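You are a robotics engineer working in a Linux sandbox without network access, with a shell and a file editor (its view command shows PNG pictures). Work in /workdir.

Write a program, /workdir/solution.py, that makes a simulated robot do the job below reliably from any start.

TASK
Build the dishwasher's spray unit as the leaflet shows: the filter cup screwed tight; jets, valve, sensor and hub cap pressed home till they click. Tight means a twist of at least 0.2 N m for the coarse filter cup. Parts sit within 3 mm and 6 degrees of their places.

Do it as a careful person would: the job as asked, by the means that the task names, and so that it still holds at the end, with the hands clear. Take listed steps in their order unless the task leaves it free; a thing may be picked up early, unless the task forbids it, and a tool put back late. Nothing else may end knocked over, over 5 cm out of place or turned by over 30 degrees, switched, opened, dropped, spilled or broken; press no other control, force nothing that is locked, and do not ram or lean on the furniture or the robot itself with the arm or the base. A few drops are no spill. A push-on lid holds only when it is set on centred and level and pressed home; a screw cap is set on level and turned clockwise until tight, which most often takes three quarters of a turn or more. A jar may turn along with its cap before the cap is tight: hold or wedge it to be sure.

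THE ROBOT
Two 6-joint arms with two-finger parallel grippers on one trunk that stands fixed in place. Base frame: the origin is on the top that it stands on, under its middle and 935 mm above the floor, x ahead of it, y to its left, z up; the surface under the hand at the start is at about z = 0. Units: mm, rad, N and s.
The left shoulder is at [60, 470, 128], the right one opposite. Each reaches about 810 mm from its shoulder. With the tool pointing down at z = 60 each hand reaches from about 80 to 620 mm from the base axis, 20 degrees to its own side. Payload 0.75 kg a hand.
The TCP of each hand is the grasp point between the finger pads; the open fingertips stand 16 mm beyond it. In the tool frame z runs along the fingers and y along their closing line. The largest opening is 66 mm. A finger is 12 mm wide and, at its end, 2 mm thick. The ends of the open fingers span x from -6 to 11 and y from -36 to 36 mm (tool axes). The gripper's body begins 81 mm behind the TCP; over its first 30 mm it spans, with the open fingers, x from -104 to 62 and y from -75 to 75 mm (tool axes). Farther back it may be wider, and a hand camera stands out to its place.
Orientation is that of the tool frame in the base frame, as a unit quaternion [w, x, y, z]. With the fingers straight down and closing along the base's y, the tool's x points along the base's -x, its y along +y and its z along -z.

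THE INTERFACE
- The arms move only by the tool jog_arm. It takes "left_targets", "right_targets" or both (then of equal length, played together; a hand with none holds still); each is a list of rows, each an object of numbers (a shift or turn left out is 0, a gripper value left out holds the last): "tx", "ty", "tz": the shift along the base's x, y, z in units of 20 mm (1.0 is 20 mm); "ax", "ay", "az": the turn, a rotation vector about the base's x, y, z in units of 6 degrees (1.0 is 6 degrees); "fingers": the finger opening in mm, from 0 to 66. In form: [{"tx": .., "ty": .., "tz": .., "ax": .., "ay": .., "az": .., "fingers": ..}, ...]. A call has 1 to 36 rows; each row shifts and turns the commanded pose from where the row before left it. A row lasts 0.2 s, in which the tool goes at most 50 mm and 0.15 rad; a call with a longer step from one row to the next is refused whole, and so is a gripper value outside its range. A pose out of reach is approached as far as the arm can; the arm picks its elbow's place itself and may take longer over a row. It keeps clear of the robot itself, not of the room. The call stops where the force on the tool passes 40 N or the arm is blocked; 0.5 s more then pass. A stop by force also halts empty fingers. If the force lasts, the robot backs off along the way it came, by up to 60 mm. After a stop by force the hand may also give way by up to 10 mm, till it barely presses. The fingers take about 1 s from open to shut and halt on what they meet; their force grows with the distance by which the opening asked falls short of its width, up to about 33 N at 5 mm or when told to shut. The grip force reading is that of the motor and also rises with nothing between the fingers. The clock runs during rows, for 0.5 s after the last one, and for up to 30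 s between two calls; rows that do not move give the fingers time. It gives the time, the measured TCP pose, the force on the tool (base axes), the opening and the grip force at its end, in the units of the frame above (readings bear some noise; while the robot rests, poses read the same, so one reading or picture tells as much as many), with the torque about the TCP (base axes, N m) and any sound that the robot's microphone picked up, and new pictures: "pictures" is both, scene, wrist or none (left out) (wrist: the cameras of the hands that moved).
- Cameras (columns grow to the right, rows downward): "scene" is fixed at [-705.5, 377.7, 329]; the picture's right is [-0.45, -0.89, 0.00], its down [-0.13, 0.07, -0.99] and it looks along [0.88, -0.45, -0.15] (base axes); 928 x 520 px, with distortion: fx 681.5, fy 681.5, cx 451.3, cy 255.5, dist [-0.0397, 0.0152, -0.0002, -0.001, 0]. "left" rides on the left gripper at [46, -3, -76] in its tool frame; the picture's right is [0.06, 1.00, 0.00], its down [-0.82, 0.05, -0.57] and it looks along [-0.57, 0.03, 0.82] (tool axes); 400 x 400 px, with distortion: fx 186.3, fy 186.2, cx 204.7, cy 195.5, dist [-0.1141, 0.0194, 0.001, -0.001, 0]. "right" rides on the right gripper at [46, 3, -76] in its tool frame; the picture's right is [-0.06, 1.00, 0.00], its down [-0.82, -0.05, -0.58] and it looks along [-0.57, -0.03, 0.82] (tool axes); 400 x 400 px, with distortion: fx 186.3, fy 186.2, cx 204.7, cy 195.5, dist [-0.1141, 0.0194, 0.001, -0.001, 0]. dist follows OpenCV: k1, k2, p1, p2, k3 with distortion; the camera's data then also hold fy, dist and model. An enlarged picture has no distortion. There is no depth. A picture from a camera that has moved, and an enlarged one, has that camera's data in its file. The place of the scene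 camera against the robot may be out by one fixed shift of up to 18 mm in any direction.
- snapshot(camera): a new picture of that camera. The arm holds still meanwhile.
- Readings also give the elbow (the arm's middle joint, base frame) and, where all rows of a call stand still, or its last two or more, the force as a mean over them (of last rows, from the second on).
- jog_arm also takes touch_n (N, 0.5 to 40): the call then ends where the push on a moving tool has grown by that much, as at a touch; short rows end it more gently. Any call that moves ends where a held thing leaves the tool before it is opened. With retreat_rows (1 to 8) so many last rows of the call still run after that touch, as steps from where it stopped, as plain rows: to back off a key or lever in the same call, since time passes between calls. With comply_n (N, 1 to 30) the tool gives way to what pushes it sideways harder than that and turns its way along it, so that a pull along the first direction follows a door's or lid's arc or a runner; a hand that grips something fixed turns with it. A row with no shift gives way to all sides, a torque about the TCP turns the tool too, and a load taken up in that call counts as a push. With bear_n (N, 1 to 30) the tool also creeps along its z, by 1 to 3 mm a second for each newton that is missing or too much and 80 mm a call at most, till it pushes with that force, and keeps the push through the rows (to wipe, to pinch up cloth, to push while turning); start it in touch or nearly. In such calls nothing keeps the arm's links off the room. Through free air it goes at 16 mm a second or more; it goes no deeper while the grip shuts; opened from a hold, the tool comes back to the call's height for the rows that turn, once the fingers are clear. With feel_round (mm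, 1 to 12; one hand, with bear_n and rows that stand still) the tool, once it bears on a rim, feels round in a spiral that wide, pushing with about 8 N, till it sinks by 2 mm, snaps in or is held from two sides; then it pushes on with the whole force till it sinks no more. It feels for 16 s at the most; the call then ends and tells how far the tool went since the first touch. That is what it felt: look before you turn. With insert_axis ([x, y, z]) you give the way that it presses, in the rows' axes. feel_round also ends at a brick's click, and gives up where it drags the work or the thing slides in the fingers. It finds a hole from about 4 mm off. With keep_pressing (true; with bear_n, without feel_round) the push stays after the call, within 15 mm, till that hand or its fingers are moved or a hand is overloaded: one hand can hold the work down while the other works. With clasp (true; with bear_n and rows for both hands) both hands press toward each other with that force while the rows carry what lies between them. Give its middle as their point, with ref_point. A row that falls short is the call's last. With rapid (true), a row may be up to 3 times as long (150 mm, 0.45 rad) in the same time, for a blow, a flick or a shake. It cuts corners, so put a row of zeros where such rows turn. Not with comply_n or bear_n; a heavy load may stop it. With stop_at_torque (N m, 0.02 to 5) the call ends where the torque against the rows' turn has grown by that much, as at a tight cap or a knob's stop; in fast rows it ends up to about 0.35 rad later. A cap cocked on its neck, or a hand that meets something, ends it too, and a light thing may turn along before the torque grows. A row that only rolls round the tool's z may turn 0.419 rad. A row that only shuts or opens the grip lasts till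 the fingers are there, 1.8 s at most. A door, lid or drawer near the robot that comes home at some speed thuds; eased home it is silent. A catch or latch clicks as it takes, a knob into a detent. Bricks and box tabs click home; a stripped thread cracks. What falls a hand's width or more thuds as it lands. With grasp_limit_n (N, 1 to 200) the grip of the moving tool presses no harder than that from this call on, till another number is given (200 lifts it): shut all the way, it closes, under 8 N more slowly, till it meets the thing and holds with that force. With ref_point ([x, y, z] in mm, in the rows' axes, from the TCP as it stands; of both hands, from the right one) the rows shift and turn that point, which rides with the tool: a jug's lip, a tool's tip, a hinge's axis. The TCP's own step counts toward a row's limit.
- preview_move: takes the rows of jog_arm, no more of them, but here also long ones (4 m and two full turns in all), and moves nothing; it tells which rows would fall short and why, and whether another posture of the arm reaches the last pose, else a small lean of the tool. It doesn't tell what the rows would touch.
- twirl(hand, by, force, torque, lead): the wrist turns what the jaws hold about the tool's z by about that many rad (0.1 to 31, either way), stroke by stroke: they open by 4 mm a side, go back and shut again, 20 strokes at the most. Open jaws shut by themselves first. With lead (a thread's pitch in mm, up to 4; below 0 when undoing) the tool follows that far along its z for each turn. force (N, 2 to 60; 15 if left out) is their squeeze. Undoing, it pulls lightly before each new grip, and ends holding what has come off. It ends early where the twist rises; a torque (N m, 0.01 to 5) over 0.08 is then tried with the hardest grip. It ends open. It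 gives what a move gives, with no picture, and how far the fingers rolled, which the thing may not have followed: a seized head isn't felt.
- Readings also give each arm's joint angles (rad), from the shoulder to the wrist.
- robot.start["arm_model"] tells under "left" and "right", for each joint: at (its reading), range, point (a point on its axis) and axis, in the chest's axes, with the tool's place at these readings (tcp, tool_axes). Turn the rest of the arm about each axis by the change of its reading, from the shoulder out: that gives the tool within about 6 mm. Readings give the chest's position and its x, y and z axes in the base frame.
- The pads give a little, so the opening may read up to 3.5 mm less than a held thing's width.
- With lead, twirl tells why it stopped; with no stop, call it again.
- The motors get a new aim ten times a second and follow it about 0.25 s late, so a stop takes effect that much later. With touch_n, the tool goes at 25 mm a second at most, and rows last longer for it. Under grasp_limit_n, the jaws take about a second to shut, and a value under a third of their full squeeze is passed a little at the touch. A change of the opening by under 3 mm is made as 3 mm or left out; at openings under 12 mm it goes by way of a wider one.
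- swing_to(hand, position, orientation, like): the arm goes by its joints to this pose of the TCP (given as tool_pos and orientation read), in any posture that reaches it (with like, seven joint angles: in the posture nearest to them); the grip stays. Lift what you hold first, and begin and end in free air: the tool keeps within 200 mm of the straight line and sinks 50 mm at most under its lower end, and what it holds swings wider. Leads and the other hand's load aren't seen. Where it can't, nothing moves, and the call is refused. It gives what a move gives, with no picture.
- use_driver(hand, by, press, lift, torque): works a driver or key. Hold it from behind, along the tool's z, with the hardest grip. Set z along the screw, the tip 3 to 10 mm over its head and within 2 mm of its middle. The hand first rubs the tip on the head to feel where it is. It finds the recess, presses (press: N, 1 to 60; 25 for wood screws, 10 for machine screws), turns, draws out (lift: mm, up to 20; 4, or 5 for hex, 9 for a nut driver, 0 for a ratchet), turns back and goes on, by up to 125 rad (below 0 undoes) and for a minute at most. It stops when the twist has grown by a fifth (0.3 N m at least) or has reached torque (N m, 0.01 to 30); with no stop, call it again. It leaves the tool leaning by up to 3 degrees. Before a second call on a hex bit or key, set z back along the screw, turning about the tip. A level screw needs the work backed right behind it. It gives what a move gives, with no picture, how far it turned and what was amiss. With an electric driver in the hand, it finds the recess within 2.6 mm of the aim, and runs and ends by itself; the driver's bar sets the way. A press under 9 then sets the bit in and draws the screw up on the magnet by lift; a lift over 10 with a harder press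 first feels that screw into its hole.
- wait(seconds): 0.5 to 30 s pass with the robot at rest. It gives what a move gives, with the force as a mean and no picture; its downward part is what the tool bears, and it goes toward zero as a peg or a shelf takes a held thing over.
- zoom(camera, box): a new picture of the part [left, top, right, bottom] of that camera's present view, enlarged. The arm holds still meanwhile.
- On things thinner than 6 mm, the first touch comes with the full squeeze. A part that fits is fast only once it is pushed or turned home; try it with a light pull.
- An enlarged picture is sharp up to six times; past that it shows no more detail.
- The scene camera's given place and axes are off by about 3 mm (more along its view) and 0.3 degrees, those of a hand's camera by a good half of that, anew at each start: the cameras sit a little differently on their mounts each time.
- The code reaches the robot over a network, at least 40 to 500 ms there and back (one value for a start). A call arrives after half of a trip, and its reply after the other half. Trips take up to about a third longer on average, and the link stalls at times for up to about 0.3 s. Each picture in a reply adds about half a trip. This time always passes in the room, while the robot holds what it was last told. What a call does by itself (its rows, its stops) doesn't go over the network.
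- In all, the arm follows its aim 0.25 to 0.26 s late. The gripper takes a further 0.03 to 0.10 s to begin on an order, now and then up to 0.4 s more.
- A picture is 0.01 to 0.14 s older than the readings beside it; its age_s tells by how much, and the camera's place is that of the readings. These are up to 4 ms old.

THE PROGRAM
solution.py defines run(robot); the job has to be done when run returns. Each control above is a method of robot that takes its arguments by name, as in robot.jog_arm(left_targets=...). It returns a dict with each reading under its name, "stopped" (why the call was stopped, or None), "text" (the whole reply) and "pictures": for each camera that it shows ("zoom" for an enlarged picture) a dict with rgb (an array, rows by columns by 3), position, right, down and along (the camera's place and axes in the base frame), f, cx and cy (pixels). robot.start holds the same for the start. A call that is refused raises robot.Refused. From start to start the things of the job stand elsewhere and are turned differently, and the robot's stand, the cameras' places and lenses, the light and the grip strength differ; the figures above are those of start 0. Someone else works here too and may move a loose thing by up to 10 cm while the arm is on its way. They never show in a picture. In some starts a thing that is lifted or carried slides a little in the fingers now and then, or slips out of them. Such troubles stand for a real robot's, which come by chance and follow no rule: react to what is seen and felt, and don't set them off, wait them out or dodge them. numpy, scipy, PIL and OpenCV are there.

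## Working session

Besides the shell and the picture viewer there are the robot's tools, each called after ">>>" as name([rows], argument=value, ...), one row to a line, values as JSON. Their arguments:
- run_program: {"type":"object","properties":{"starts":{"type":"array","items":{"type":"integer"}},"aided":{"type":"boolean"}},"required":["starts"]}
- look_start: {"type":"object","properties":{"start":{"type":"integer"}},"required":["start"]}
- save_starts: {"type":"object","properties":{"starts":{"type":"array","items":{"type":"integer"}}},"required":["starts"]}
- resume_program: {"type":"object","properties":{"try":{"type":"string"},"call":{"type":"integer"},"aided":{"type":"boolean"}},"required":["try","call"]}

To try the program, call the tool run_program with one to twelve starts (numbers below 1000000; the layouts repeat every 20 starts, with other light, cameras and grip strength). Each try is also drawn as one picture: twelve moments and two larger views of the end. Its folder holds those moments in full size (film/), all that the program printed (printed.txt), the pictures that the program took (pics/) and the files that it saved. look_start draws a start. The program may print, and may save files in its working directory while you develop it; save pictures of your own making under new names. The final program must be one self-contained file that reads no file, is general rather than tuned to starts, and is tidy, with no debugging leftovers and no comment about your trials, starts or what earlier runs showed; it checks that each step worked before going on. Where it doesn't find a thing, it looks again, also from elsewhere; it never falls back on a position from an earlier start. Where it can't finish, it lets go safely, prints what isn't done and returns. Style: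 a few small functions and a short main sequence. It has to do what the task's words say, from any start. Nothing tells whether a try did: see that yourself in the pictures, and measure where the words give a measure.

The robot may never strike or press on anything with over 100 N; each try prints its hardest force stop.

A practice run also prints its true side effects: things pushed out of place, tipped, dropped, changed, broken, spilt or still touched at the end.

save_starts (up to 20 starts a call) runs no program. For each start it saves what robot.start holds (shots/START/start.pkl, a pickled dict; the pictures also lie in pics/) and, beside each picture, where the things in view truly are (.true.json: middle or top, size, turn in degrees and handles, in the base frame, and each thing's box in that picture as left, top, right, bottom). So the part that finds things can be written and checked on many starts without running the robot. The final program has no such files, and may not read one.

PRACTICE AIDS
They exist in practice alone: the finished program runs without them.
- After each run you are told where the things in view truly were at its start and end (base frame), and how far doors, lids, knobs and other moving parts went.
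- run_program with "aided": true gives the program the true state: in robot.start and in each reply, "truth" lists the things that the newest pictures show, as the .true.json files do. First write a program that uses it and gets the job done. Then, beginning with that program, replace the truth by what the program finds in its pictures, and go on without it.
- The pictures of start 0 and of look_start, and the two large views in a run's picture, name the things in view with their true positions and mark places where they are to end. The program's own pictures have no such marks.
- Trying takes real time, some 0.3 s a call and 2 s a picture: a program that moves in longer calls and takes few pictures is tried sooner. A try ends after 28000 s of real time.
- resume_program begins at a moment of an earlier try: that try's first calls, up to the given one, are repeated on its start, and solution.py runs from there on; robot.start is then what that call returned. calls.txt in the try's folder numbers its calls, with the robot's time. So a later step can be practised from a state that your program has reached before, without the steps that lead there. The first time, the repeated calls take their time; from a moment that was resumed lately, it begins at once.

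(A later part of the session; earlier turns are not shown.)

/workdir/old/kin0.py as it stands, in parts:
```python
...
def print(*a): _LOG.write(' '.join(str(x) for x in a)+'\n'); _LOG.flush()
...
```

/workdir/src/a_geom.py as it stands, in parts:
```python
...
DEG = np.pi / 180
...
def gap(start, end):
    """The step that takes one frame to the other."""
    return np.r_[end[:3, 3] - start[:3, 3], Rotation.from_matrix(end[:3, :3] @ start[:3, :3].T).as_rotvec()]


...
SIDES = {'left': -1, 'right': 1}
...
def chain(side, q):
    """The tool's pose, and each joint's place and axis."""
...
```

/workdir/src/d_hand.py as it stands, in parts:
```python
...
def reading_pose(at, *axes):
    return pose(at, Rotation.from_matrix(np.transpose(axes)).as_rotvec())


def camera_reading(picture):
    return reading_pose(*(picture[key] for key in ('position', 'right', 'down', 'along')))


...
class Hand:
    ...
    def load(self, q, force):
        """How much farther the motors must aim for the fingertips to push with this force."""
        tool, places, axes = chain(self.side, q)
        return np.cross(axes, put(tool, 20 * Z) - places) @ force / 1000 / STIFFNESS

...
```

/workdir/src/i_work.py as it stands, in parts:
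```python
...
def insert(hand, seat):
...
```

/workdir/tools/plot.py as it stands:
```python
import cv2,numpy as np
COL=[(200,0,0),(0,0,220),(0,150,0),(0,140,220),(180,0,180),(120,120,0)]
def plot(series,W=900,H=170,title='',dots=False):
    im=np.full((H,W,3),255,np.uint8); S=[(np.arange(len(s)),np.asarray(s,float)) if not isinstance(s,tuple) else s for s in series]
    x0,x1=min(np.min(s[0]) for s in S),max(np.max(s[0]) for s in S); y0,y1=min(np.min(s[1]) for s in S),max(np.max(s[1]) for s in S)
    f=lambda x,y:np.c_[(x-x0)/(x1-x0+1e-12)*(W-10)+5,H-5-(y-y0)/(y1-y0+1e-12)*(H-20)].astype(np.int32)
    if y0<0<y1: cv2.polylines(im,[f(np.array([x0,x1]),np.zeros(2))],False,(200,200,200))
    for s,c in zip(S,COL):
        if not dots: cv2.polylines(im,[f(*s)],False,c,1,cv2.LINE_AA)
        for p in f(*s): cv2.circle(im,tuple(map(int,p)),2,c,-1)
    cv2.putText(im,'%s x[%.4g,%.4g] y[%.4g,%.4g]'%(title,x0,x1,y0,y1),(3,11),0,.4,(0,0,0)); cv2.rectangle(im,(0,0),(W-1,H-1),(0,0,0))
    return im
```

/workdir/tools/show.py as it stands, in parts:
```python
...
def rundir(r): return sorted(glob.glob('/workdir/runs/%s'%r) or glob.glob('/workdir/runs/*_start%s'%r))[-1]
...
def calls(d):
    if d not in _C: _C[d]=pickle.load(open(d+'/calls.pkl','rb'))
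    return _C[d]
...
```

```bash
cd /workdir && ./lg | grep -v "\.cand" | sed -n '1,120p' | cut -c1-130; python3 tools/show.py k=0.8 '022*:' 262-264 320-322 449-451 573 664-666 772 774-776 793
```

```text
/workdir/runs/022_start2
 72 132.4 sightings ['r87', 'r85', 'r83', 'r88', 'r86', 'r93', 'r90', 'r91', 'r88', 'r89', 'r86', 'l93', 'l89', 'l88', 'l88', 'l86
 72 132.4 sump [ 278.2 -92. 0. -0. -0. -135.4] [array([ 1.4, 0.5, -0.2, -5. , -0.7, 3.7]), array([-1.4, 0.5, -0.2, 2.3, 1.5, 1.6])
 72 132.4 found 18 []
 72 132.4 === step cpu 24
 72 132.4 plan sensor 2.84 (436,-133,-42) > R52 > seat-64
 75 163.4 see sensor 0.84 80 [-0. 0. 0. 0. 0. 0.]
 75 163.4 disc sensor [0.5] [] facing 0.74 
 75 163.4 plan sensor 10.41 (434,-132,135) > R90 > (110,45,-30) > R52 > seat-64
 77 176.2 see sensor 0.88 80 [ 0. -0. -0.2 -0. 0. -0. ]
 82 184.4 at grasp [-1. -1.4 -1.3 -0.4 0.4 0.2]
 83 185.7 grip 18.60 32.60
 85 187.8 see sensor 0.91 43 [-0.4 0.3 1.7 -0.3 -0.3 0.2]
 85 187.8 plan sensor 10.08 R90 > (110,45,-30) > R52 > seat-64
 88 201.0 see sensor 0.94 43 [-1.7 0.6 -0.4 -0.2 -0.5 -0.1]
 91 207.2 set down [-0.7 -0.8 2.2 0.2 0. -0.1]
 93 210.4 plan sensor 2.81 (109,44,-30) > R52 > seat-64
 95 214.8 see sensor 0.85 80 [-0. 0. 0.9 -0. -0. 0. ]
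 95 214.8 disc sensor [1.4] [0.5] facing 0.75 
 99 221.5 at grasp [ 0.1 0.4 0.3 0.1 0.1 -0.1]
 100 222.6 grip 18.40 32.70
 102 224.7 see sensor 0.80 50 [-0.7 -0.8 -0.3 -0.2 -0.4 -0.2]
 102 224.7 disc sensor [1.4 1.4] [0.5] facing 0.88 
 102 224.7 plan sensor 1.61 R51 > seat-64
 105 234.5 see sensor 0.88 48 [-0.8 -0.7 -0.4 -0.1 0.8 -0.2]
 105 234.5 disc sensor [1.4 1.4 2.1] [0.5] facing 0.89 
 106 234.5 see sump 0.83 231 [-0.3 0.3 -0.5 0.1 0.2 -0.1]
 107 234.5 close sump 0.70 52 [ 0.4 0.1 -0.1 0. -0. -0. ]
 111 241.9 above [-0.3 -0.4 1.3 0. 0.1 0.3]
 112 243.8 lower 4.80 [ 0.6 -0.2 6.9 0.4 -0. 0.2] [1.0, 0.2, -0.9]
 113 245.1 push 3 [ 0.1 0. -0.2] [1.6, 1.0, -0.1] [0. 0. 0.]
 114 246.4 push 6 [ 0.3 -0.4 -2.8] [2.4, 2.5, 1.2] [-0. 0.1 0. ]
 115 247.7 push 6 [ 0.4 -0.6 -3.6] [-1.0, -0.1, 1.9] [-0. 0.1 0. ]
 116 249.0 push 9 [ 0.4 -0.4 -3.9] [2.1, 0.6, 8.5] [-0. 0.1 0. ]
 117 250.3 push 12 [ 0.4 -0.5 -3.9] [1.7, 0.8, 11.7] [-0. 0.1 0. ]
 118 251.6 push 15 [ 0.4 -0.5 -4. ] [-0.5, -0.1, 13.2] [-0. 0.1 0. ]
 119 252.9 push 18 [ 0.4 -0.6 -4.1] [-0.9, -0.4, 16.7] [-0. 0.1 0. ]
 120 254.2 * jog_arm heard: snap
 120 254.2 push 21 [ 0.4 -0.1 -5. ] [-0.5, 1.0, 20.1] [-0. 0.1 0. ]
 124 258.7 FITTED sensor True 0.83 57 [ 0.7 0. -0.1 0. -0.2 -0. ]
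 124 258.7 === step cpu 36
 124 258.7 plan valve 0.53 (232,75,up) > L0 > seat-64
 127 267.6 see valve 0.97 80 [ 0. 0. 0.2 0. -0. 0. ]
 127 267.6 disc valve [3.6] [] facing 0.93 
 131 274.3 at grasp [ 0.4 -0. 0.1 0.1 -0.1 -0.1]
 132 275.4 grip 18.60 32.60
 134 277.5 see valve 0.98 45 [-0.4 0.1 -0.2 -0.1 -0.2 -0.1]
 134 277.5 disc valve [3.6 3.3] [] facing 0.88 
 134 277.5 plan valve 0.37 L0 > seat-64
 136 280.8 see valve 0.87 45 [-0.2 -0.8 -0. -0. -0.1 -0.1]
 136 280.8 disc valve [3.6 3.3 3.3] [] facing 0.88 
 137 280.8 see sump 0.94 66 [-0.4 0.8 0.1 0.1 0. 0.2]
 138 280.8 close sump 0.95 72 [ 0.3 -0.1 -0.1 -0. 0. -0. ]
 141 286.7 above [-0.3 -0.1 0.2 0.1 -0. 0.3]
 142 288.6 lower 4.80 [ 0. 0.8 5.4 -0. 0. -0.2] [-0.5, 1.9, -1.7]
 143 289.9 push 3 [-0. 0. -0.1] [4.7, -6.6, 5.6] [0. 0. 0.]
 144 291.1 push 6 [-0. 0. -0.2] [3.2, -6.2, 7.7] [0. 0. 0.]
 145 292.4 push 9 [-0.1 -0. -0.2] [-0.6, 3.2, 3.9] [-0. -0.1 -0. ]
 146 293.7 push 12 [-0.1 -0.1 -0.5] [0.6, -1.1, 10.2] [-0. -0.1 -0. ]
 147 295.0 push 15 [-0.1 -0. -1. ] [1.1, -2.8, 11.9] [-0. -0.1 -0. ]
 148 296.3 push 18 [-0.3 -0.1 -1.6] [1.5, -2.8, 14.9] [-0. -0.1 -0. ]
 149 297.6 push 21 [-0.1 -0.2 -2.3] [0.7, -3.4, 18.6] [-0. -0.1 -0. ]
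 151 298.9 see valve 0.93 29 [-0.5 -0.7 0. -0.3 -0.2 -0. ]
 151 298.9 disc valve [3.6 3.3 3.3 3.3] [] facing 0.88 
 152 298.9 see sump 0.90 56 [-0.4 0.2 0.2 0.1 0. 0. ]
 153 298.9 close sump 0.97 49 [ 0.2 -0. 0.2 0. 0. -0. ]
 156 303.1 FITTED valve False 0.82 80 [ 0.5 -0.2 2.7 0.3 -0. -0.1]
 156 303.1 === step cpu 37
 159 312.6 see sump 0.68 113 [ 0.6 -0.8 0.6 -0. -0. -0.3]
 160 312.6 close sump 0.89 65 [-0.3 0.2 0. 0. -0. 0. ]
 166 323.2 lower -10.00 [ 0.1 -1.3 -7.2 0.1 -0.2 -0.2] [-0.1, 0.0, 0.5]
 167 324.5 push 3 [ 0.2 0.5 -0. ] [2.3, 4.3, 4.2] [0. 0. 0.]
 168 325.8 push 6 [ 0.1 0.5 -0. ] [0.9, 0.3, 2.5] [ 0. -0. 0.1]
 169 327.1 push 9 [ 0. 0.4 -0. ] [1.8, 4.5, 8.2] [ 0.1 -0. 0.1]
 170 328.4 push 12 [ 0. 0.4 -0.1] [1.0, 2.9, 11.3] [ 0.1 -0. 0.1]
 171 329.7 push 15 [-0.1 0.4 -0.1] [3.7, 5.1, 14.5] [ 0.1 -0. 0.1]
 172 331.0 push 18 [-0.2 0.4 -0.2] [-1.4, 0.0, 14.3] [ 0.1 -0. 0.2]
 173 332.3 push 21 [-0.4 0.3 -0.3] [1.7, 3.9, 18.0] [ 0.1 -0. 0.2]
 174 333.6 push 24 [-3.4 1.2 -2.4] [-1.0, 0.6, 18.7] [ 0.1 -0. 0.2]
 175 334.9 push 24 [-3.4 1.2 -2.5] [0.7, 2.3, 21.4] [ 0.1 -0. 0.2]
 176 336.3 * jog_arm heard: snap
 176 336.3 push 27 [-3.4 1.2 -2.8] [0.2, 1.7, 22.7] [ 0.2 -0. 0.2]
 179 339.9 PRESSED valve True 1.21 0.00 0.59 61 [-3.9 0.5 2.3 0.8 0.8 -0.2]
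 179 339.9 === step cpu 38
 179 339.9 plan filter tube 0.32 (258,-301,up) > R0 > seat82
 181 345.0 see filter tube 0.53 280 [-0. -0. 0.9 -0.1 0.1 0. ]
 186 353.3 at grasp [-0.6 -0.2 0.6 0.1 -0.2 0.1]
 187 355.1 grip 49.30 33.10
 189 357.2 see filter tube 0.72 232 [-0.1 1.5 -0.7 0.3 0.2 -0.3]
 189 357.2 plan filter tube 0.15 R0 > seat82
 191 361.0 see filter tube 0.65 233 [-0.7 0.9 -0.3 0.7 -0.1 0.2]
 192 361.0 see sump 0.84 181 [-0.3 0.1 -0.3 -0.1 0. 0.1]
 193 361.0 close sump 0.84 63 [-0.3 0.3 1.2 -0. 0. -0. ]
 197 368.3 above [ 0. 0.3 1.7 0.3 -0.3 -0. ]
 198 370.6 lower 24.30 [ 0.1 1.3 33.1 0.9 -0.4 -0.1] [-1.6, -2.8, 8.4]
 200 373.0 see filter tube 0.60 232 [-0.9 0.6 -0.3 0.1 0.3 0.2]
 201 373.0 see sump 0.83 180 [ 0.2 0. -0.2 -0.1 0. -0. ]
 202 373.0 close sump 0.83 61 [-0.3 0.3 1.2 -0. 0. -0. ]
 206 380.3 above [ 0.3 -0.5 0.1 0. -0.2 -0.1]
 207 382.6 lower 24.30 [ 1.5 1.3 31.9 0.8 -0.7 0.2] [0.7, -2.4, 10.3]
 209 385.1 see filter tube 0.62 231 [-0.9 0.5 -0.3 1.2 -0.5 0. ]
 210 385.1 see sump 0.84 181 [-0.4 -0.5 -0.2 -0.1 0. -0. ]
 211 385.1 close sump 0.81 66 [-0.2 0.3 1.1 -0. 0. -0. ]
 214 391.1 above [-0.3 -0.1 -0.2 -0. 0.1 0.3]
 215 393.2 lower 24.30 [ 1.4 2.1 32.1 0.8 -0.5 -0.2] [-0.7, 0.2, 8.3]
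 217 395.7 see filter tube 0.38 235 [-0.8 -1.4 -0.5 -2. 0.3 -0. ]
 218 395.7 see sump 0.84 179 [-0.1 0.4 -0.2 -0.1 0. -0. ]
 219 395.7 close sump 0.78 60 [-0.2 0.3 1.1 -0. 0. -0. ]
 223 403.0 above [ 0.8 0.7 3.5 0.4 -0.3 0. ]
 224 405.5 lower 24.30 [ 1.7 3.5 38.5 1.6 -0.9 -0.1] [-1.8, -2.9, 17.4]
 226 407.8 see filter tube 0.39 229 [-1.2 -0.1 0.2 -1.4 0.1 0. ]
 227 407.8 see sump 0.85 179 [ 0.2 -0.4 -0.4 -0.1 0. 0. ]
 228 407.8 close sump 0.73 60 [-0.2 0.4 1.1 -0. 0. -0. ]
 232 415.1 above [-0.4 1. 2.7 0.3 -0.1 0. ]
 233 417.4 lower 24.30 [ 0.5 -1. 35.4 0.7 -0.3 -0.1] [-2.2, -9.4, 18.7]
 235 419.7 see filter tube 0.52 240 [-2.6 3. -3.6 2.6 1.2 -0. ]
 236 419.7 see sump 0.82 183 [-0.2 0.3 -0.3 -0.1 0. -0. ]
 237 419.7 close sump 0.81 65 [-0.2 0.2 1.1 -0. 0. -0. ]
 241 427.1 above [ 0.3 -0.9 -1.6 -0.6 0.1 0.1]
 242 429.1 lower 24.30 [ 0.9 -0.2 21.8 -0.5 -0. -0.3] [0.7, 1.7, -1.1]
```

View /workdir/tmp/a.png

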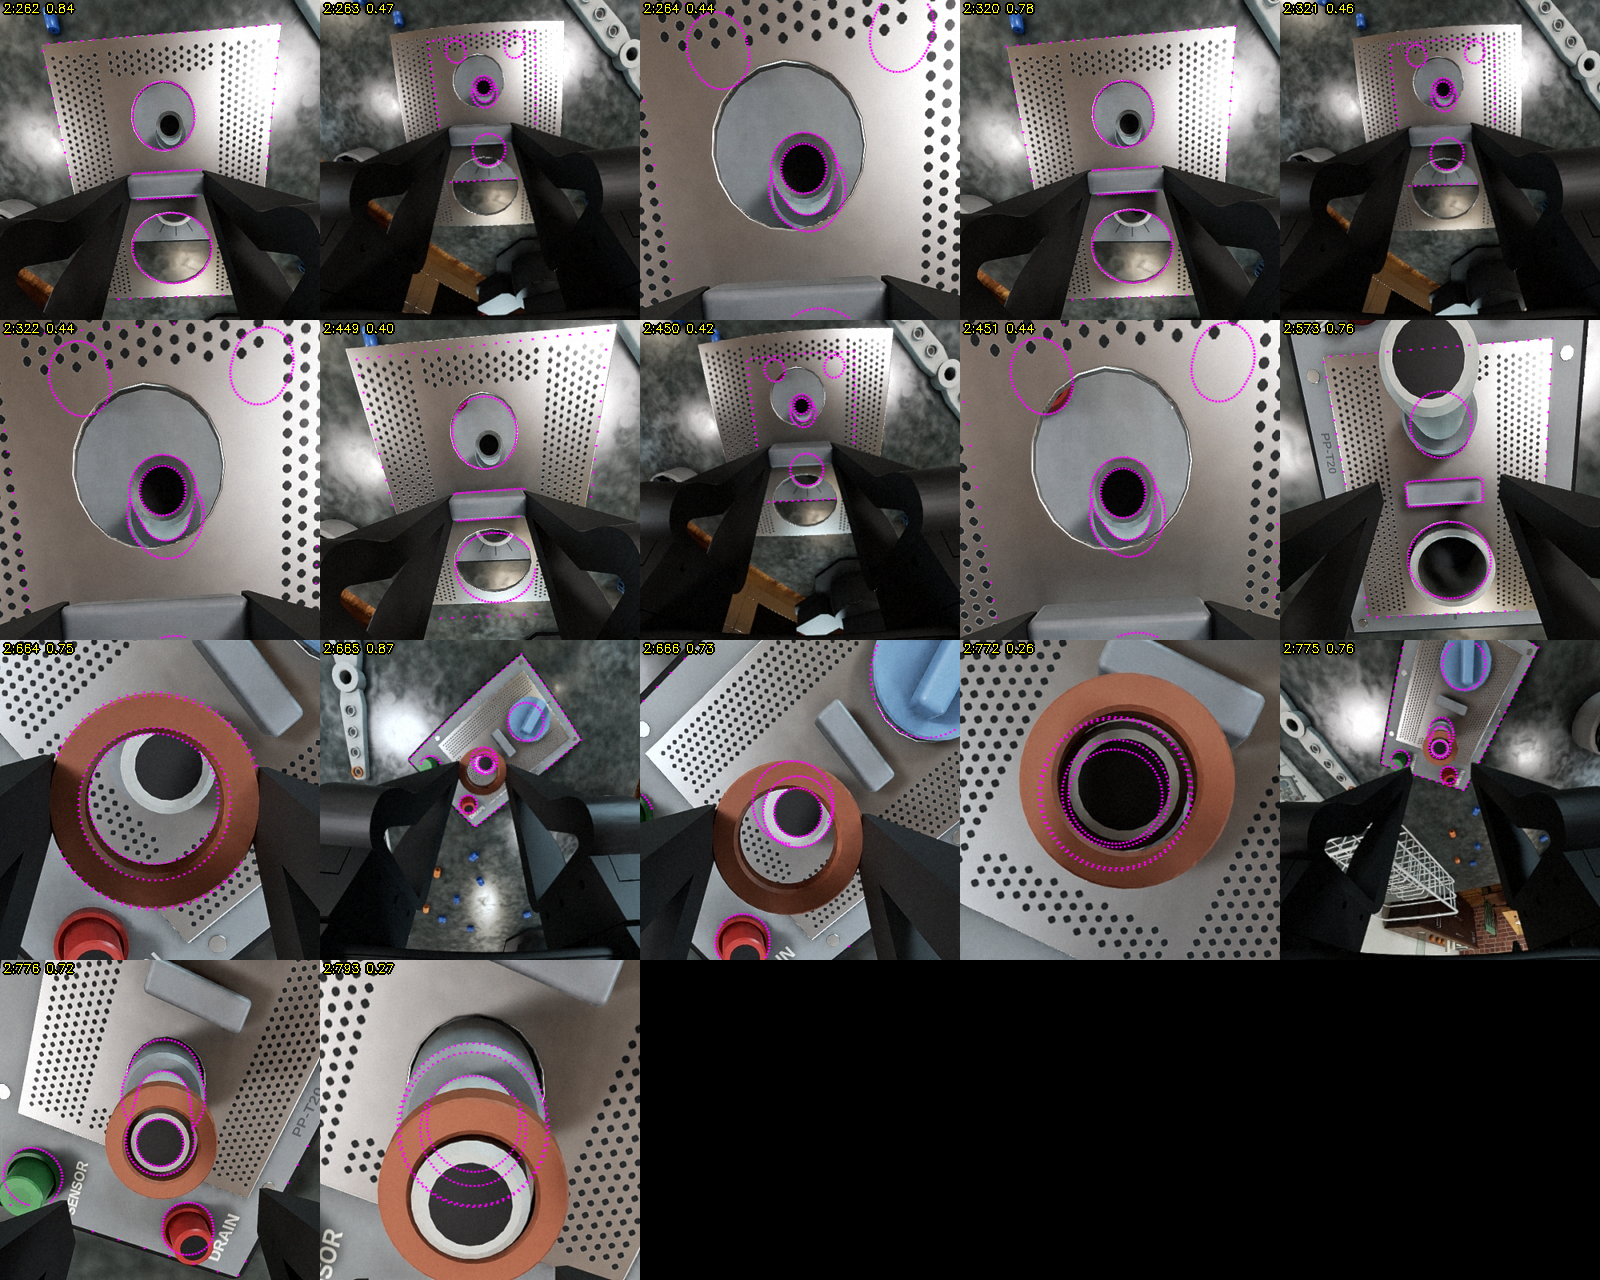

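```bash
cd /workdir && cat tools/glides.py; cat > tmp/g1.py <<'E'
import sys; sys.path.insert(0,'/workdir/tools')
from show import *
np.set_printoptions(precision=1,suppress=True,linewidth=220)
C=calls(rundir('022*'))
for n in list(range(265,279))+list(range(283,299))+list(range(194,199))+list(range(220,225))+list(range(694,699))+list(range(703,708)):
    g=C[n-1][2].get('glide')
    if g: print(n,g['caller'][:6],len(C[n-1][1][g['hand']+'_targets']),'way',(g['want']-g['before'])*1e3,'miss',(g['got']-g['want'])*1e3,g['miss'][:3], 'lead',g['lead'][0][:3]*1e3,g['lead'][1][:3]*1e3)
E
python3 tmp/g1.py | tr -s ' '
```

```text
import sys; sys.path.insert(0,'/workdir/tools')
from show import *
from plot import plot
G=[dict(c[2]['glide'],d=d) for a in sys.argv[1:] for d in glob.glob('/workdir/runs/'+a) for c in calls(d) if 'glide' in c[2] and c[2]['glide']['caller']=='settle' and norm(c[2]['glide']['miss'][:3])<4.5]
print(len(G)); ims=[]
for j in range(6):
    row=[]
    S=[];S2=[];S3=[]
    for hand in SIDES:
        g=[x for x in G if x['hand']==hand]
        way=np.array([x['want'][j]-x['before'][j] for x in g]); err=np.array([x['got'][j]-x['want'][j] for x in g]); w=np.array([weight_torques(SIDES[hand],x['want'])[j] for x in g])
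        lead=np.array([x['lead'][int(x['want'][j]>x['before'][j]),j] for x in g]); m=abs(way)>.002
        S.append((np.arcsinh(way*500),err*1000)); S2.append((np.arcsinh(way[m]*500),(lead-err)[m]*1000)); S3.append((w[m],(lead-err)[m]*1000))
    ims.append(np.hstack([plot(S,450,170,'err/way %d'%j,True),plot(S2,450,170,'true lead/way',True),plot(S3,450,170,'true lead/weight',True)]))
cv2.imwrite('tmp/a.png',np.vstack(ims)); M=np.array([x['miss'] for x in G]); print(M.mean(0),M.std(0))
265 settle 6 way [ -0.6 13.1 80.9 -12.5 -94.1 -4. ] miss [ 1.2 4.2 1.8 5.8 2.3 -6. ] [-1.6 -0.1 -2.5] lead [-11.5 -0.1 -10. ] [ 2.6 11.4 6.4]
266 settle 4 way [-1.2 -4.2 -1.8 -5.8 -2.3 6. ] miss [-2.5 0.6 -1. 3.4 1.4 -1. ] [ 0.4 -0.2 -0. ] lead [-11.5 -0.1 -10. ] [ 2.6 10.6 6. ]
267 lower 7 way [ 2.6 10.7 29.7 -6.6 -41.2 6.9] miss [ 0.4 8.6 -3.6 10.7 6.1 -8.9] [-1.6 0.7 -2.7] lead [-11.5 -0.2 -10. ] [ 2.6 10.6 6. ]
268 lower 5 way [ -0.4 -0.5 21.2 -12.9 -31.6 12.8] miss [ 0.7 0.1 -8.6 4.1 2.1 -1.8] [0.1 2.2 2.7] lead [-11.5 -0.2 -10. ] [ 2.6 10.6 6. ]
269 lower 7 way [ -0.6 8.7 25.6 -6.5 -27.7 5.9] miss [-0.2 6.3 -2.5 3.2 6.4 -0.9] [-0.5 -0.3 -2. ] lead [-11.5 -0.2 -10. ] [ 2.6 10.6 6. ]
270 lower 5 way [ 0.2 3.1 18.9 -5.9 -32. 5.1] miss [ 0.7 7.4 -2.4 2.2 7.8 -0.1] [-0.8 -0.5 -2.5] lead [-11.5 -0.2 -10. ] [ 2.6 10.6 6. ]
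271 lower 5 way [ -0.7 2.7 18.2 -5. -33.4 4.6] miss [ 0.5 3.5 0. 7. 7.9 -4.6] [-1.7 -1. -1.9] lead [-11.5 -0.2 -10. ] [ 2.6 10.6 6. ]
272 lower 6 way [ -0.4 7.2 15.2 -10. -33.5 9.2] miss [ 0.3 5. -3.6 6.1 2.4 -9.2] [-0.6 0.9 -1. ] lead [-11.5 -0.2 -10. ] [ 2.6 10.6 6. ]
273 lower 6 way [ -0.3 6.4 18.2 -9.4 -28.1 14.1] miss [-2.4 10.1 -5.4 1.4 0.8 -0.1] [ 1.2 0.8 -2.2] lead [-11.5 -0.2 -10. ] [ 2.6 10.6 6. ]
274 lower 5 way [ 2.4 1.9 19.4 -5. -26.5 5.2] miss [ 0.5 4.6 0.2 -1. -6. 1.8] [ 0.2 0.9 -1.5] lead [-11.5 -0.2 -10. ] [ 2.6 10.6 6. ]
275 lower 6 way [ -0.5 8.1 13.2 -2.9 -19.8 3.6] miss [-2.3 5.6 -2.1 1.9 -1.1 -1.6] [ 0.8 0.3 -1.5] lead [-11.5 -0.2 -10. ] [ 2.6 10.6 6. ]
276 lower 6 way [ 2.4 7.7 14.9 -6.1 -24.6 7.3] miss [-2.7 0.1 -7.8 8.9 4.8 -3.3] [0.7 1.5 2. ] lead [-11.5 -0.2 -10. ] [ 2.6 10.6 6. ]
277 lower 7 way [ 2.8 13.8 19.9 -13.5 -30.5 9.4] miss [-0.8 4. -4.7 1.8 1.8 -1.4] [ 0.6 0.9 -0.2] lead [-11.5 -0.2 -10. ] [ 2.6 10.6 6. ]
278 lower 6 way [ 0.9 10.6 16.2 -6.8 -27.6 7.8] miss [-1.8 -5.9 -8. 3.4 1.6 -3.8] [1.5 2.4 4.6] lead [-11.5 -0.2 -10. ] [ 2.6 10.6 6. ]
283 settle 6 way [ -5.4 7.2 90.9 -11.9 -116.6 -0.4] miss [-1.5 11. -9.7 1.9 9.1 0.4] [ 0.9 0.9 -1.5] lead [-11.5 -0.2 -10. ] [ 2.6 10.6 6. ]
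284 settle 4 way [ 1.5 -11. 9.7 -1.9 -9.1 -0.4] miss [ 0.3 4.4 -8.9 4.8 6.8 -4.6] [-0.2 1.5 0.9] lead [-11.2 -0.2 -10. ] [2.6 9.6 7. ]
285 settle 4 way [-0.3 -4.4 8.9 -4.8 -6.8 4.6] miss [ 0.4 1.9 -5.2 1.8 -0.2 2.4] [0.3 1.5 1.1] lead [-11.2 -1.1 -10. ] [2.6 9.6 8. ]
286 settle 4 way [-0.4 -1.9 5.2 -1.8 0.2 -2.4] miss [ 0.9 1.7 -5.1 2. 8.1 -4.6] [-0.5 0.1 0.6] lead [-11.2 -1.4 -10. ] [2.6 9.6 9. ]
287 lower 8 way [ -0.8 10. 33.7 -5.5 -48. 10.7] miss [ 0.3 14.5 -9.8 5.3 3.2 -2.7] [ 0.2 2.6 -2.6] lead [-11.2 -1.4 -10. ] [ 2.6 9.6 10. ]
288 lower 5 way [ -0.2 -6.2 27.3 -7.7 -28.8 6.7] miss [ 0.2 5.5 -6.5 5.7 3. 0.3] [-0.3 1.6 -0.2] lead [-11.2 -1.4 -10. ] [ 2.6 9.6 10. ]
289 lower 6 way [ -0.2 3.5 23.4 -8.3 -28.7 4. ] miss [ 0.4 11.7 -5.1 6.5 2.2 -2. ] [-0.5 1.5 -3.1] lead [-11.2 -1.4 -10. ] [ 2.6 9.6 10. ]
290 lower 5 way [ -0.4 -2.1 21.4 -9.3 -27.9 6.4] miss [-0.1 1.6 -5.3 8.2 2.7 -6.4] [-0.6 1.4 0.9] lead [-11.2 -1.4 -10. ] [ 2.6 9.6 10. ]
291 lower 6 way [ 0.1 8.7 21. -11.2 -28.5 11.1] miss [-0.1 7.8 -4.3 4.2 6.1 -6.1] [-0.4 0.3 -2. ] lead [-11.2 -1.4 -10. ] [ 2.6 9.6 10. ]
292 lower 5 way [ 0.1 3.1 19.5 -7.5 -31.9 10.9] miss [ 0.5 5.1 -3.4 3.7 10.2 -6.9] [-0.9 -0.6 -1.5] lead [-11.2 -1.4 -10. ] [ 2.6 9.6 10. ]
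293 lower 6 way [ -0.5 6.5 18. -7.3 -36. 12.1] miss [-0.7 7.3 -6.1 1.9 5.4 -4.1] [ 0.4 0.6 -1.2] lead [-11.2 -1.4 -10. ] [ 2.6 9.6 10. ]
294 lower 6 way [ 0.7 5. 20. -5.8 -31.3 9.5] miss [-2.1 11.5 -5.5 4. 4. -3.5] [ 0.6 0.4 -3. ] lead [-11.2 -1.4 -10. ] [ 2.6 9.6 10. ]
295 lower 5 way [ 2.1 1.4 18.8 -8.2 -29.9 9.2] miss [-1.4 3.3 -3.6 5.5 2.1 -8.2] [ 0.2 0.6 -0.3] lead [-11.2 -1.4 -10. ] [ 2.6 9.6 10. ]
296 lower 6 way [ 1.5 10.3 16.3 -10. -28. 14.3] miss [-2.4 0.1 -7.5 9.7 3.8 -5.3] [0.5 1.6 2. ] lead [-11.2 -1.4 -10. ] [ 2.6 9.6 10. ]
297 lower 7 way [ 2.5 14.1 19.5 -14.7 -29.7 11.7] miss [ 0.2 -0.8 -4.9 2.9 -0.1 -0.7] [0.4 1.8 1.8] lead [-11.2 -1.4 -10. ] [ 2.6 9.6 10. ]
298 lower 7 way [ -0.1 15.6 16.3 -8.3 -25.8 7.6] miss [-1.2 -5.6 -8.3 4.4 1.1 -4.6] [1.3 2.8 4.7] lead [-11.2 -1.4 -10. ] [ 2.6 9.6 10. ]
194 settle 6 way [ -7. 36.4 38.1 3.2 -60.7 -10. ] miss [ 2.9 1.8 5.3 -3.2 -4.2 2. ] [-0.8 -0.6 -2.1] lead [-10. -1.5 -11.1] [4.5 8.8 5.4]
195 settle 4 way [-2.9 -1.8 -5.3 3.2 4.2 -2. ] miss [ 1.3 -3.8 0.6 1. -1.7 -4. ] [-0.5 0.5 1.2] lead [-10.6 -1.5 -11.1] [4.5 8.4 4.4]
196 settle 4 way [-1.3 3.8 -0.6 -1. 1.7 4. ] miss [ 1.3 2.5 0.7 -3. -3.2 5. ] [ 0.2 0.3 -1.1] lead [-10.9 -1.5 -11.2] [4.5 8.4 4.4]
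197 settle 4 way [-1.3 -2.5 -0.7 3. 3.2 -5. ] miss [ 1.7 -5.3 0.8 -2.8 -1.8 3. ] [0. 0.3 1.7] lead [-10.9 -1.5 -11.2] [4.5 7.9 4.4]
198 lower 8 way [ -1.7 22.2 21.2 2.6 -37.1 -2.7] miss [ 0.8 -19.1 -7.5 0.9 9.3 1.7] [0.1 1.3 8.8] lead [-10.9 -0.5 -11.2] [4.5 7.9 4.4]
220 settle 6 way [ -4.8 20.5 75.8 11.3 -122.8 -10.8] miss [ 0.7 -6.9 -4. -4.4 2.8 0.8] [0.9 0.6 3.6] lead [-11.3 -0.1 -11.4] [4.5 7.4 3.4]
221 settle 4 way [-0.7 6.9 4. 4.4 -2.8 -0.8] miss [-0.9 -6.7 -3.6 -0.7 0. -1.2] [1. 1. 3.4] lead [-11.5 -0.1 -11.4] [4.5 8.4 4.2]
222 settle 4 way [ 0.9 6.7 3.6 0.7 -0. 1.2] miss [ 0.1 -7.3 -3.1 -2.2 0.7 5.8] [0.8 0.8 3.5] lead [-11.5 -0.1 -11.4] [4.5 9.4 4.9]
223 settle 4 way [-0.1 7.3 3.1 2.2 -0.7 -5.8] miss [ 0. -7.2 -3.3 -2.2 1.4 0.8] [0.8 0.7 3.5] lead [-11.5 -0.1 -11.4] [ 4.5 10.4 5.5]
224 lower 9 way [ 0. 24.1 25.2 2.2 -40.3 -0.8] miss [ 0.9 -26.8 -16.6 -2.2 11.9 3.8] [ 1.7 3.5 14.2] lead [-11.5 -0.1 -11.4] [ 4.5 11.4 6.2]
694 settle 6 way [ 11.1 3. 83.2 -28.8 -55.1 -0.5] miss [-4.4 -6.6 -5.2 -0.2 6.5 -4.5] [2.2 1.7 5.4] lead [ -5.4 -1.9 -12.5] [6.8 3.2 8.2]
695 settle 4 way [ 4.4 6.6 5.2 0.2 -6.5 4.5] miss [0.3 3.5 2.3 1.6 0.1 0.5] [-0.5 0.1 -2.8] lead [ -5.4 -1.9 -12.5] [7.7 4.2 9.2]
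696 settle 4 way [-0.3 -3.5 -2.3 -1.6 -0.1 -0.5] miss [ 0.9 -7.5 0.1 -4.1 -1.6 0.5] [0.3 0.1 4.5] lead [ -5.4 -1.9 -12.5] [7.6 3.5 8.8]
697 settle 4 way [-0.9 7.5 -0.1 4.1 1.6 -0.5] miss [ 0.6 1.2 6.9 2.7 -5. -1.5] [-0.7 -0.3 -2.8] lead [ -5.4 -0.9 -12.5] [7.6 3.5 8.8]
698 lower 7 way [ -0.5 -16.5 62.1 -2.4 -48.5 -2.7] miss [ 0.4 -10.8 5.2 -0.7 -8. -0.3] [ 0.2 -0.5 5. ] lead [ -5.4 -0.9 -12.5] [7.6 3.3 8.8]
703 settle 6 way [ 11.6 6.2 53.7 -26.8 -27.5 -2.3] miss [ 0.5 -6.2 25.8 2.2 -13.4 -6.7] [-0.8 0.2 -4.2] lead [ -5.4 -0.9 -12.5] [7.6 3.3 8.8]
704 settle 4 way [ -0.5 6.2 -25.8 -2.2 13.4 6.7] miss [ 0. -9.2 3. 2.1 0.9 -2.7] [-0.6 0.6 4.5] lead [ -5.4 -0.9 -12.5] [7.5 4.3 7.8]
705 settle 4 way [-0. 9.2 -3. -2.1 -0.9 2.7] miss [-0.1 -8.6 13.4 2.1 -5.9 0.3] [-0.5 0.5 1. ] lead [ -5.4 -0.9 -13.1] [7.5 5.3 7.8]
706 settle 4 way [ 0.1 8.6 -13.4 -2.1 5.9 -0.3] miss [ -0. -3.7 29.2 0.1 -17.6 0.3] [ 0. 0. -6.7] lead [ -5.4 -0.9 -14.1] [7.5 6.3 7.8]
707 lower 5 way [ 0.1 -34.1 84.6 -0.3 -58.4 -4.4] miss [ -0.4 -24.9 35.5 0.2 -28. -2.6] [ 0.3 -0.1 4.2] lead [ -5.4 -0.9 -15.1] [7.5 7. 7.8]
```

```bash
cd /workdir && cat > tmp/g2.py <<'E'
import sys; sys.path.insert(0,'/workdir/tools')
from show import *
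np.set_printoptions(precision=2,suppress=True,linewidth=220)
d=rundir('022*');C=calls(d); S=pickle.load(open(d+'/start.pkl','rb'))
print(C[261][2].keys(), C[261][2]['view']['pic']); print(S['arm_model']['left']['tool_axes'], {k:v for k,v in S['pictures']['left'].items() if k!='rgb'})
last={}
for n,c in enumerate(C,1):
    last.update(c[2])
    if 'view' in c[2] and (n in range(125,240) or n in range(660,690)):
        w=c[2]['view']; h=w['hand']; T=chain(SIDES[h],w['q'])[0]
        print(n,h[0],c[0][:4],T[:3,3]-last[h+'_tool_pos'], T[:3,:3].T@(T[:3,3]-last[h+'_tool_pos']),(w['q']-np.delete(last[h+'_joint angles'],2))*1e3, round(w['q'][2],2))
E
python3 tmp/g2.py | tr -s ' '
```

```text
dict_keys(['stopped', '1.20 times; it has an f, cx and cy of its own', 'view']) {'position': array([ 252.6, -106.3, 280.4]), 'right': array([ 0.71, -0.7 , 0. ]), 'down': array([-0.68, -0.69, 0.26]), 'along': array([-0.18, -0.18, -0.97]), 'f': 224.3, 'cx': 212.1, 'cy': 264.3, 'age_s': 0.068}
[[-0.9999, 0.0057, 0.0108], [0.0059, 0.9998, 0.019], [-0.0107, 0.019, -0.9998]] {'position': array([230.7, 78.7, 353.2]), 'right': array([-0.05, 1. , 0.02]), 'down': array([0.82, 0.03, 0.57]), 'along': array([ 0.57, 0.05, -0.82]), 'f': 186.3, 'cx': 204.7, 'cy': 195.5, 'fy': 186.2, 'dist': array([-0.11, 0.02, 0. , -0. , 0. ]), 'model': 'radial', 'age_s': 0.074}
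127 l zoom [-0.46 -0.85 0.06] [-0.61 -0.75 0.01] [ 1.68 0.7 -2.06 1.12 0.04 3.43] 1.65
134 l zoom [-0.35 -0.6 0.3 ] [-0.43 -0.57 -0.25] [ 2.15 -0.99 -0.95 -0.24 0.92 1.9 ] 1.65
136 l zoom [-0.16 -0.76 0.1 ] [-0.66 -0.41 -0.06] [ 1.03 2.06 -3.97 0.45 1.93 1.6 ] 0.81
137 l snap [-0.16 -0.76 0.1 ] [-0.66 -0.41 -0.06] [ 1.03 2.03 -3.93 0.45 1.88 1.59] 0.81
138 l zoom [-0.16 -0.76 0.11] [-0.67 -0.41 -0.06] [ 1.04 2. -3.87 0.42 1.81 1.62] 0.81
151 l zoom [-0.52 -0.71 -0.1 ] [-0.5 -0.71 0.16] [ 1.26 1.59 -2.36 0.57 1.1 2.46] 0.91
152 l snap [-0.52 -0.71 -0.1 ] [-0.5 -0.71 0.16] [ 1.26 1.59 -2.36 0.57 1.1 2.46] 0.91
153 l zoom [-0.52 -0.71 -0.1 ] [-0.49 -0.71 0.16] [ 1.26 1.61 -2.4 0.55 1.15 2.48] 0.91
156 l zoom [-0.52 -0.66 -0.02] [-0.45 -0.7 0.08] [ 0.81 -0.26 -2.26 1.81 -0.47 1.93] 0.83
159 r snap [-0.72 0.89 -0.19] [-0.6 0.98 0.16] [ 1.91 0.5 -1.8 -0.62 -1.39 1.88] 1.12
160 r zoom [-0.72 0.89 -0.08] [-0.61 0.97 0.06] [ 1.92 0.42 -2.01 -0.63 -1.18 1.82] 1.12
179 r zoom [-0.66 0.8 -0.31] [-0.53 0.89 0.28] [ 2.58 0.69 -0.26 -0.33 -1.09 2.17] 1.16
181 r zoom [-0.17 0.5 -0.2 ] [-0.26 0.47 0.2 ] [ 1.53 -0.75 1.1 1.1 -2.63 2.52] 2.32
189 r zoom [ 0.03 1.02 -0.27] [-0.78 0.66 0.27] [ 2.47 -0.6 0.18 -0.07 -3.97 3.68] 2.31
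191 r zoom [-0.7 0.81 -0.31] [-0.53 0.94 0.28] [ 1.98 1.03 -0.79 1.18 -2.02 3.19] 1.88
192 r snap [-0.59 0.82 -0.3 ] [-0.57 0.84 0.28] [ 1.73 1.12 -0.91 1.15 -2.09 2.98] 1.88
193 r zoom [-0.59 0.92 -0.3 ] [-0.67 0.87 0.29] [ 1.84 1.4 -1.27 1.15 -2.01 3.09] 1.88
200 r zoom [-0.62 0.6 -0.48] [-0.36 0.8 0.45] [ 2.51 1.45 -0.63 0.34 1.43 3.37] 1.87
201 r snap [-0.62 0.59 -0.48] [-0.35 0.8 0.45] [ 2.52 1.48 -0.65 0.33 1.48 3.36] 1.87
202 r zoom [-0.62 0.6 -0.48] [-0.36 0.8 0.44] [ 2.53 1.45 -0.63 0.32 1.41 3.35] 1.87
209 r zoom [-1.24 -0.24 -0.46] [0.63 1.12 0.39] [3.75 0.81 1.41 0.63 2.65 2.7 ] 1.86
210 r snap [-1.36 -0.27 -0.48] [0.69 1.23 0.4 ] [3.98 0.88 1.39 0.7 3.07 2.95] 1.86
211 r zoom [-1.36 -0.26 -0.47] [0.69 1.23 0.4 ] [3.98 0.85 1.42 0.72 2.99 2.93] 1.86
217 r zoom [-0.68 1.16 -0.41] [-0.89 1.03 0.37] [ 2.61 1.49 -0.33 0.69 -2.68 3.82] 1.84
218 r snap [-0.67 1.16 -0.41] [-0.89 1.02 0.36] [ 2.6 1.47 -0.32 0.69 -2.72 3.86] 1.84
219 r zoom [-0.67 1.15 -0.41] [-0.88 1.02 0.37] [ 2.61 1.51 -0.35 0.67 -2.64 3.88] 1.84
226 r zoom [-0.65 0.72 -0.66] [-0.46 0.86 0.64] [ 1.48 1.2 1.08 -1.01 -2.29 3.24] 1.87
227 r snap [-0.64 0.72 -0.66] [-0.47 0.86 0.64] [ 1.48 1.19 1.09 -1. -2.32 3.24] 1.87
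228 r zoom [-0.64 0.82 -0.66] [-0.56 0.89 0.64] [ 1.59 1.47 0.74 -1. -2.25 3.36] 1.87
235 r zoom [-1.36 0.48 -0.73] [0.01 1.47 0.67] [ 3.54 3.14 -0.39 0.94 0.91 6.63] 1.89
236 r snap [-1.38 0.43 -0.76] [0.06 1.48 0.7 ] [ 3.45 3.43 -0.65 1.11 1.53 6.71] 1.89
237 r zoom [-1.39 0.43 -0.86] [0.07 1.48 0.81] [ 3.42 3.57 -0.46 1.18 1.29 6.74] 1.89
661 l zoom [-1.45 -0.32 0.08] [-1.4 -0.27 -0.42] [ 2.49 -3.52 2.81 2.12 0.8 3.22] 1.56
664 l zoom [-0.93 0.29 0.09] [-0.21 0.95 -0.12] [ 0.87 -4.11 7.09 -1.67 -1.83 1.56] 0.63
665 l snap [-0.93 0.29 0.09] [-0.21 0.95 -0.12] [ 0.87 -4.11 7.09 -1.67 -1.83 1.56] 0.63
666 l zoom [-0.92 0.29 0.19] [-0.18 0.95 -0.21] [ 0.89 -3.96 6.48 -1.76 -1.41 1.63] 0.63
673 l zoom [-0.72 0.43 -0.01] [-0.38 0.74 -0.08] [ 1.47 -8.07 13.35 -0.69 -7.15 -0.1 ] 0.6
674 l snap [-0.72 0.43 -0.01] [-0.38 0.74 -0.08] [ 1.46 -8.06 13.32 -0.67 -7.13 -0.15] 0.6
675 l zoom [-0.72 0.43 -0.11] [-0.42 0.74 0.01] [ 1.46 -8.15 13.8 -0.68 -7.4 -0.27] 0.6
682 l zoom [-0.9 0.66 -0.23] [-0.68 0.92 0.05] [ 1.89 -7.16 12.9 -0.48 -4.53 0.57] 0.61
683 l snap [-1. 0.67 -0.23] [-0.68 1.02 0.06] [ 2.07 -7.44 13.41 -0.54 -4.74 0.69] 0.62
684 l zoom [-1. 0.67 -0.23] [-0.68 1.02 0.06] [ 2.07 -7.43 13.39 -0.55 -4.72 0.7 ] 0.62
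```

```bash
cd /workdir && cat > tmp/g3.py <<'E'
import sys; sys.path.insert(0,'/workdir/tools')
from show import *
np.set_printoptions(precision=2,suppress=True,linewidth=220)
for s in range(0,8):
    S=pickle.load(open('shots/%d/start.pkl'%s,'rb')); o=[]
    for h in SIDES:
        tool = reading_pose(S[h + '_tool_pos'], *S['arm_model'][h]['tool_axes']); m=inv(tool)@camera_reading(S['pictures'][h])
        q=np.delete(S[h+'_joint angles'],2)
        o+=[m[:3,3],gap(np.eye(4),m)[3:]/DEG,gap(chain(SIDES[h],q)[0],tool)[:3]]
    print(s,*o)
d=rundir('022*');C=calls(d)
R={h:[] for h in SIDES}
for n,c in enumerate(C,1):
    for h in SIDES:
        if h+'_targets' in c[1]:
            r=c[2]; q=np.delete(r[h+'_joint angles'],2); T=chain(SIDES[h],q)[0]
            row=np.r_[T[:3,3]-r[h+'_tool_pos']]
            if n<len(C) and 'view' in C[n][2] and C[n][2]['view']['hand']==h and 'glide' in r:
                w=C[n][2]['view']; R[h].append(np.r_[row,(w['q']-r['glide']['got'])*1e3,np.sign(r['glide']['want']-r['glide']['before'])])
for h in R:
    A=np.array(R[h]); print(h,A.shape); print(A.mean(0)); print(A.std(0))
    for j in range(6): print(j,[ (A[A[:,9+j]==s,3+j].mean().round(2),(A[:,9+j]==s).sum()) for s in (-1,1)])
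# the idle hand: readings over time after its move
last=None
for n in range(156,166):
    r=C[n-1][2]
    if 'left_tool_pos' in r: print(n,list(C[n-1][1])[:1],r['left_tool_pos'],r['left_joint angles'])
E
python3 tmp/g3.py 2>&1| tr -s ' '
```

```text
/workdir/tmp/g3.py:22: RuntimeWarning: Mean of empty slice.
 for j in range(6): print(j,[ (A[A[:,9+j]==s,3+j].mean().round(2),(A[:,9+j]==s).sum()) for s in (-1,1)])
numpy/_core/_methods.py:144: RuntimeWarning: invalid value encountered in scalar divide
 ret = ret.dtype.type(ret / rcount)
0 [ 45.86 -2.57 -76.82] [-28.05 -26.42 83.61] [0.1 0.37 0.3 ] [ 45.73 3.28 -76.37] [-26.84 -28.51 90.17] [-0.45 -0.33 0.27]
1 [ 46.89 -3.22 -76.49] [-28.1 -26.41 83.62] [-0.01 0.4 0.63] [ 46.78 2.29 -76.49] [-26.9 -28.49 90.2 ] [ 0.03 -0.18 0.55]
2 [ 47.21 -2.91 -76.76] [-28.07 -26.43 83.66] [-0.3 -0.18 0.57] [ 47.47 2.8 -76.93] [-26.85 -28.52 90.23] [ 0.3 -0.23 -0.47]
3 [ 46.39 -2.56 -76.67] [-28.08 -26.47 83.62] [ 0.04 0.3 -0.18] [ 46.48 3.61 -76.81] [-26.88 -28.54 90.21] [-0.23 -0.27 -0.14]
4 [ 46.81 -2.62 -76.64] [-27.93 -26.45 83.55] [-0.22 0.33 0.29] [ 47.07 3.15 -76.26] [-26.72 -28.54 90.12] [-0.01 -0.05 0.42]
5 [ 46.77 -2.47 -76.61] [-28.07 -26.5 83.7 ] [-0.49 -0.13 -0.06] [ 47.17 3.27 -76.6 ] [-26.85 -28.59 90.29] [ 0. -0.07 -0.01]
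6 [ 47.14 -3.21 -76.75] [-28.07 -26.43 83.54] [0.32 0.12 0.1 ] [ 47.3 2.28 -76.3 ] [-26.85 -28.52 90.14] [-0.24 -0.4 0.16]
7 [ 47. -2.76 -76.95] [-27.96 -26.55 83.54] [-0.45 0.19 0.3 ] [ 47.4 2.18 -76.51] [-26.74 -28.61 90.13] [ 0.16 -0.16 0.01]
left (9, 15)
[ 0.2 -0.05 -0.41 1.27 -4.85 9.86 0.1 -5.02 1.39 -0.11 -0.11 -1. -0.11 1. 0.33]
[ 0.25 0.16 0.32 0.45 5.36 11.77 1.22 5.91 1.21 0.99 0.99 0. 0.99 0. 0.94]
0 [(np.float64(1.37), np.int64(5)), (np.float64(1.15), np.int64(4))]
1 [(np.float64(-0.88), np.int64(5)), (np.float64(-9.8), np.int64(4))]
2 [(np.float64(9.86), np.int64(9)), (np.float64(nan), np.int64(0))]
3 [(np.float64(0.06), np.int64(5)), (np.float64(0.14), np.int64(4))]
4 [(np.float64(nan), np.int64(0)), (np.float64(-5.02), np.int64(9))]
5 [(np.float64(2.69), np.int64(3)), (np.float64(0.75), np.int64(6))]
right (31, 15)
[ 0.09 0.13 -0.09 1.93 -0.73 2.76 -0.39 -1.49 2.79 -0.23 -1. -1. 0.29 1. -0.42]
[0.23 0.24 0.28 1.83 1.97 2.63 1.6 2.26 2.5 0.97 0. 0. 0.96 0. 0.91]
0 [(np.float64(1.74), np.int64(19)), (np.float64(2.23), np.int64(12))]
1 [(np.float64(-0.73), np.int64(31)), (np.float64(nan), np.int64(0))]
2 [(np.float64(2.76), np.int64(31)), (np.float64(nan), np.int64(0))]
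3 [(np.float64(0.81), np.int64(11)), (np.float64(-1.04), np.int64(20))]
4 [(np.float64(nan), np.int64(0)), (np.float64(-1.49), np.int64(31))]
5 [(np.float64(3.91), np.int64(22)), (np.float64(0.04), np.int64(9))]
157 ['left_targets'] [281.5, 390.6, 230.7] [0.269, -0.405, 0.0, 1.967, 0.089, 1.588, 0.229]
158 ['right_targets'] [281.7, 390.6, 231.0] [0.269, -0.403, 0.0, 1.965, 0.087, 1.59, 0.229]
161 ['right_targets'] [281.8, 390.6, 231.1] [0.269, -0.403, 0.0, 1.965, 0.087, 1.59, 0.229]
162 ['right_targets'] [281.8, 390.5, 231.2] [0.269, -0.403, 0.0, 1.965, 0.087, 1.59, 0.229]
163 ['right_targets'] [281.9, 390.5, 231.2] [0.269, -0.403, 0.0, 1.965, 0.087, 1.59, 0.229]
164 ['right_targets'] [281.9, 390.6, 231.1] [0.269, -0.403, 0.0, 1.965, 0.087, 1.59, 0.229]
165 ['right_targets'] [281.9, 390.6, 231.1] [0.269, -0.403, 0.0, 1.963, 0.087, 1.59, 0.229]
```

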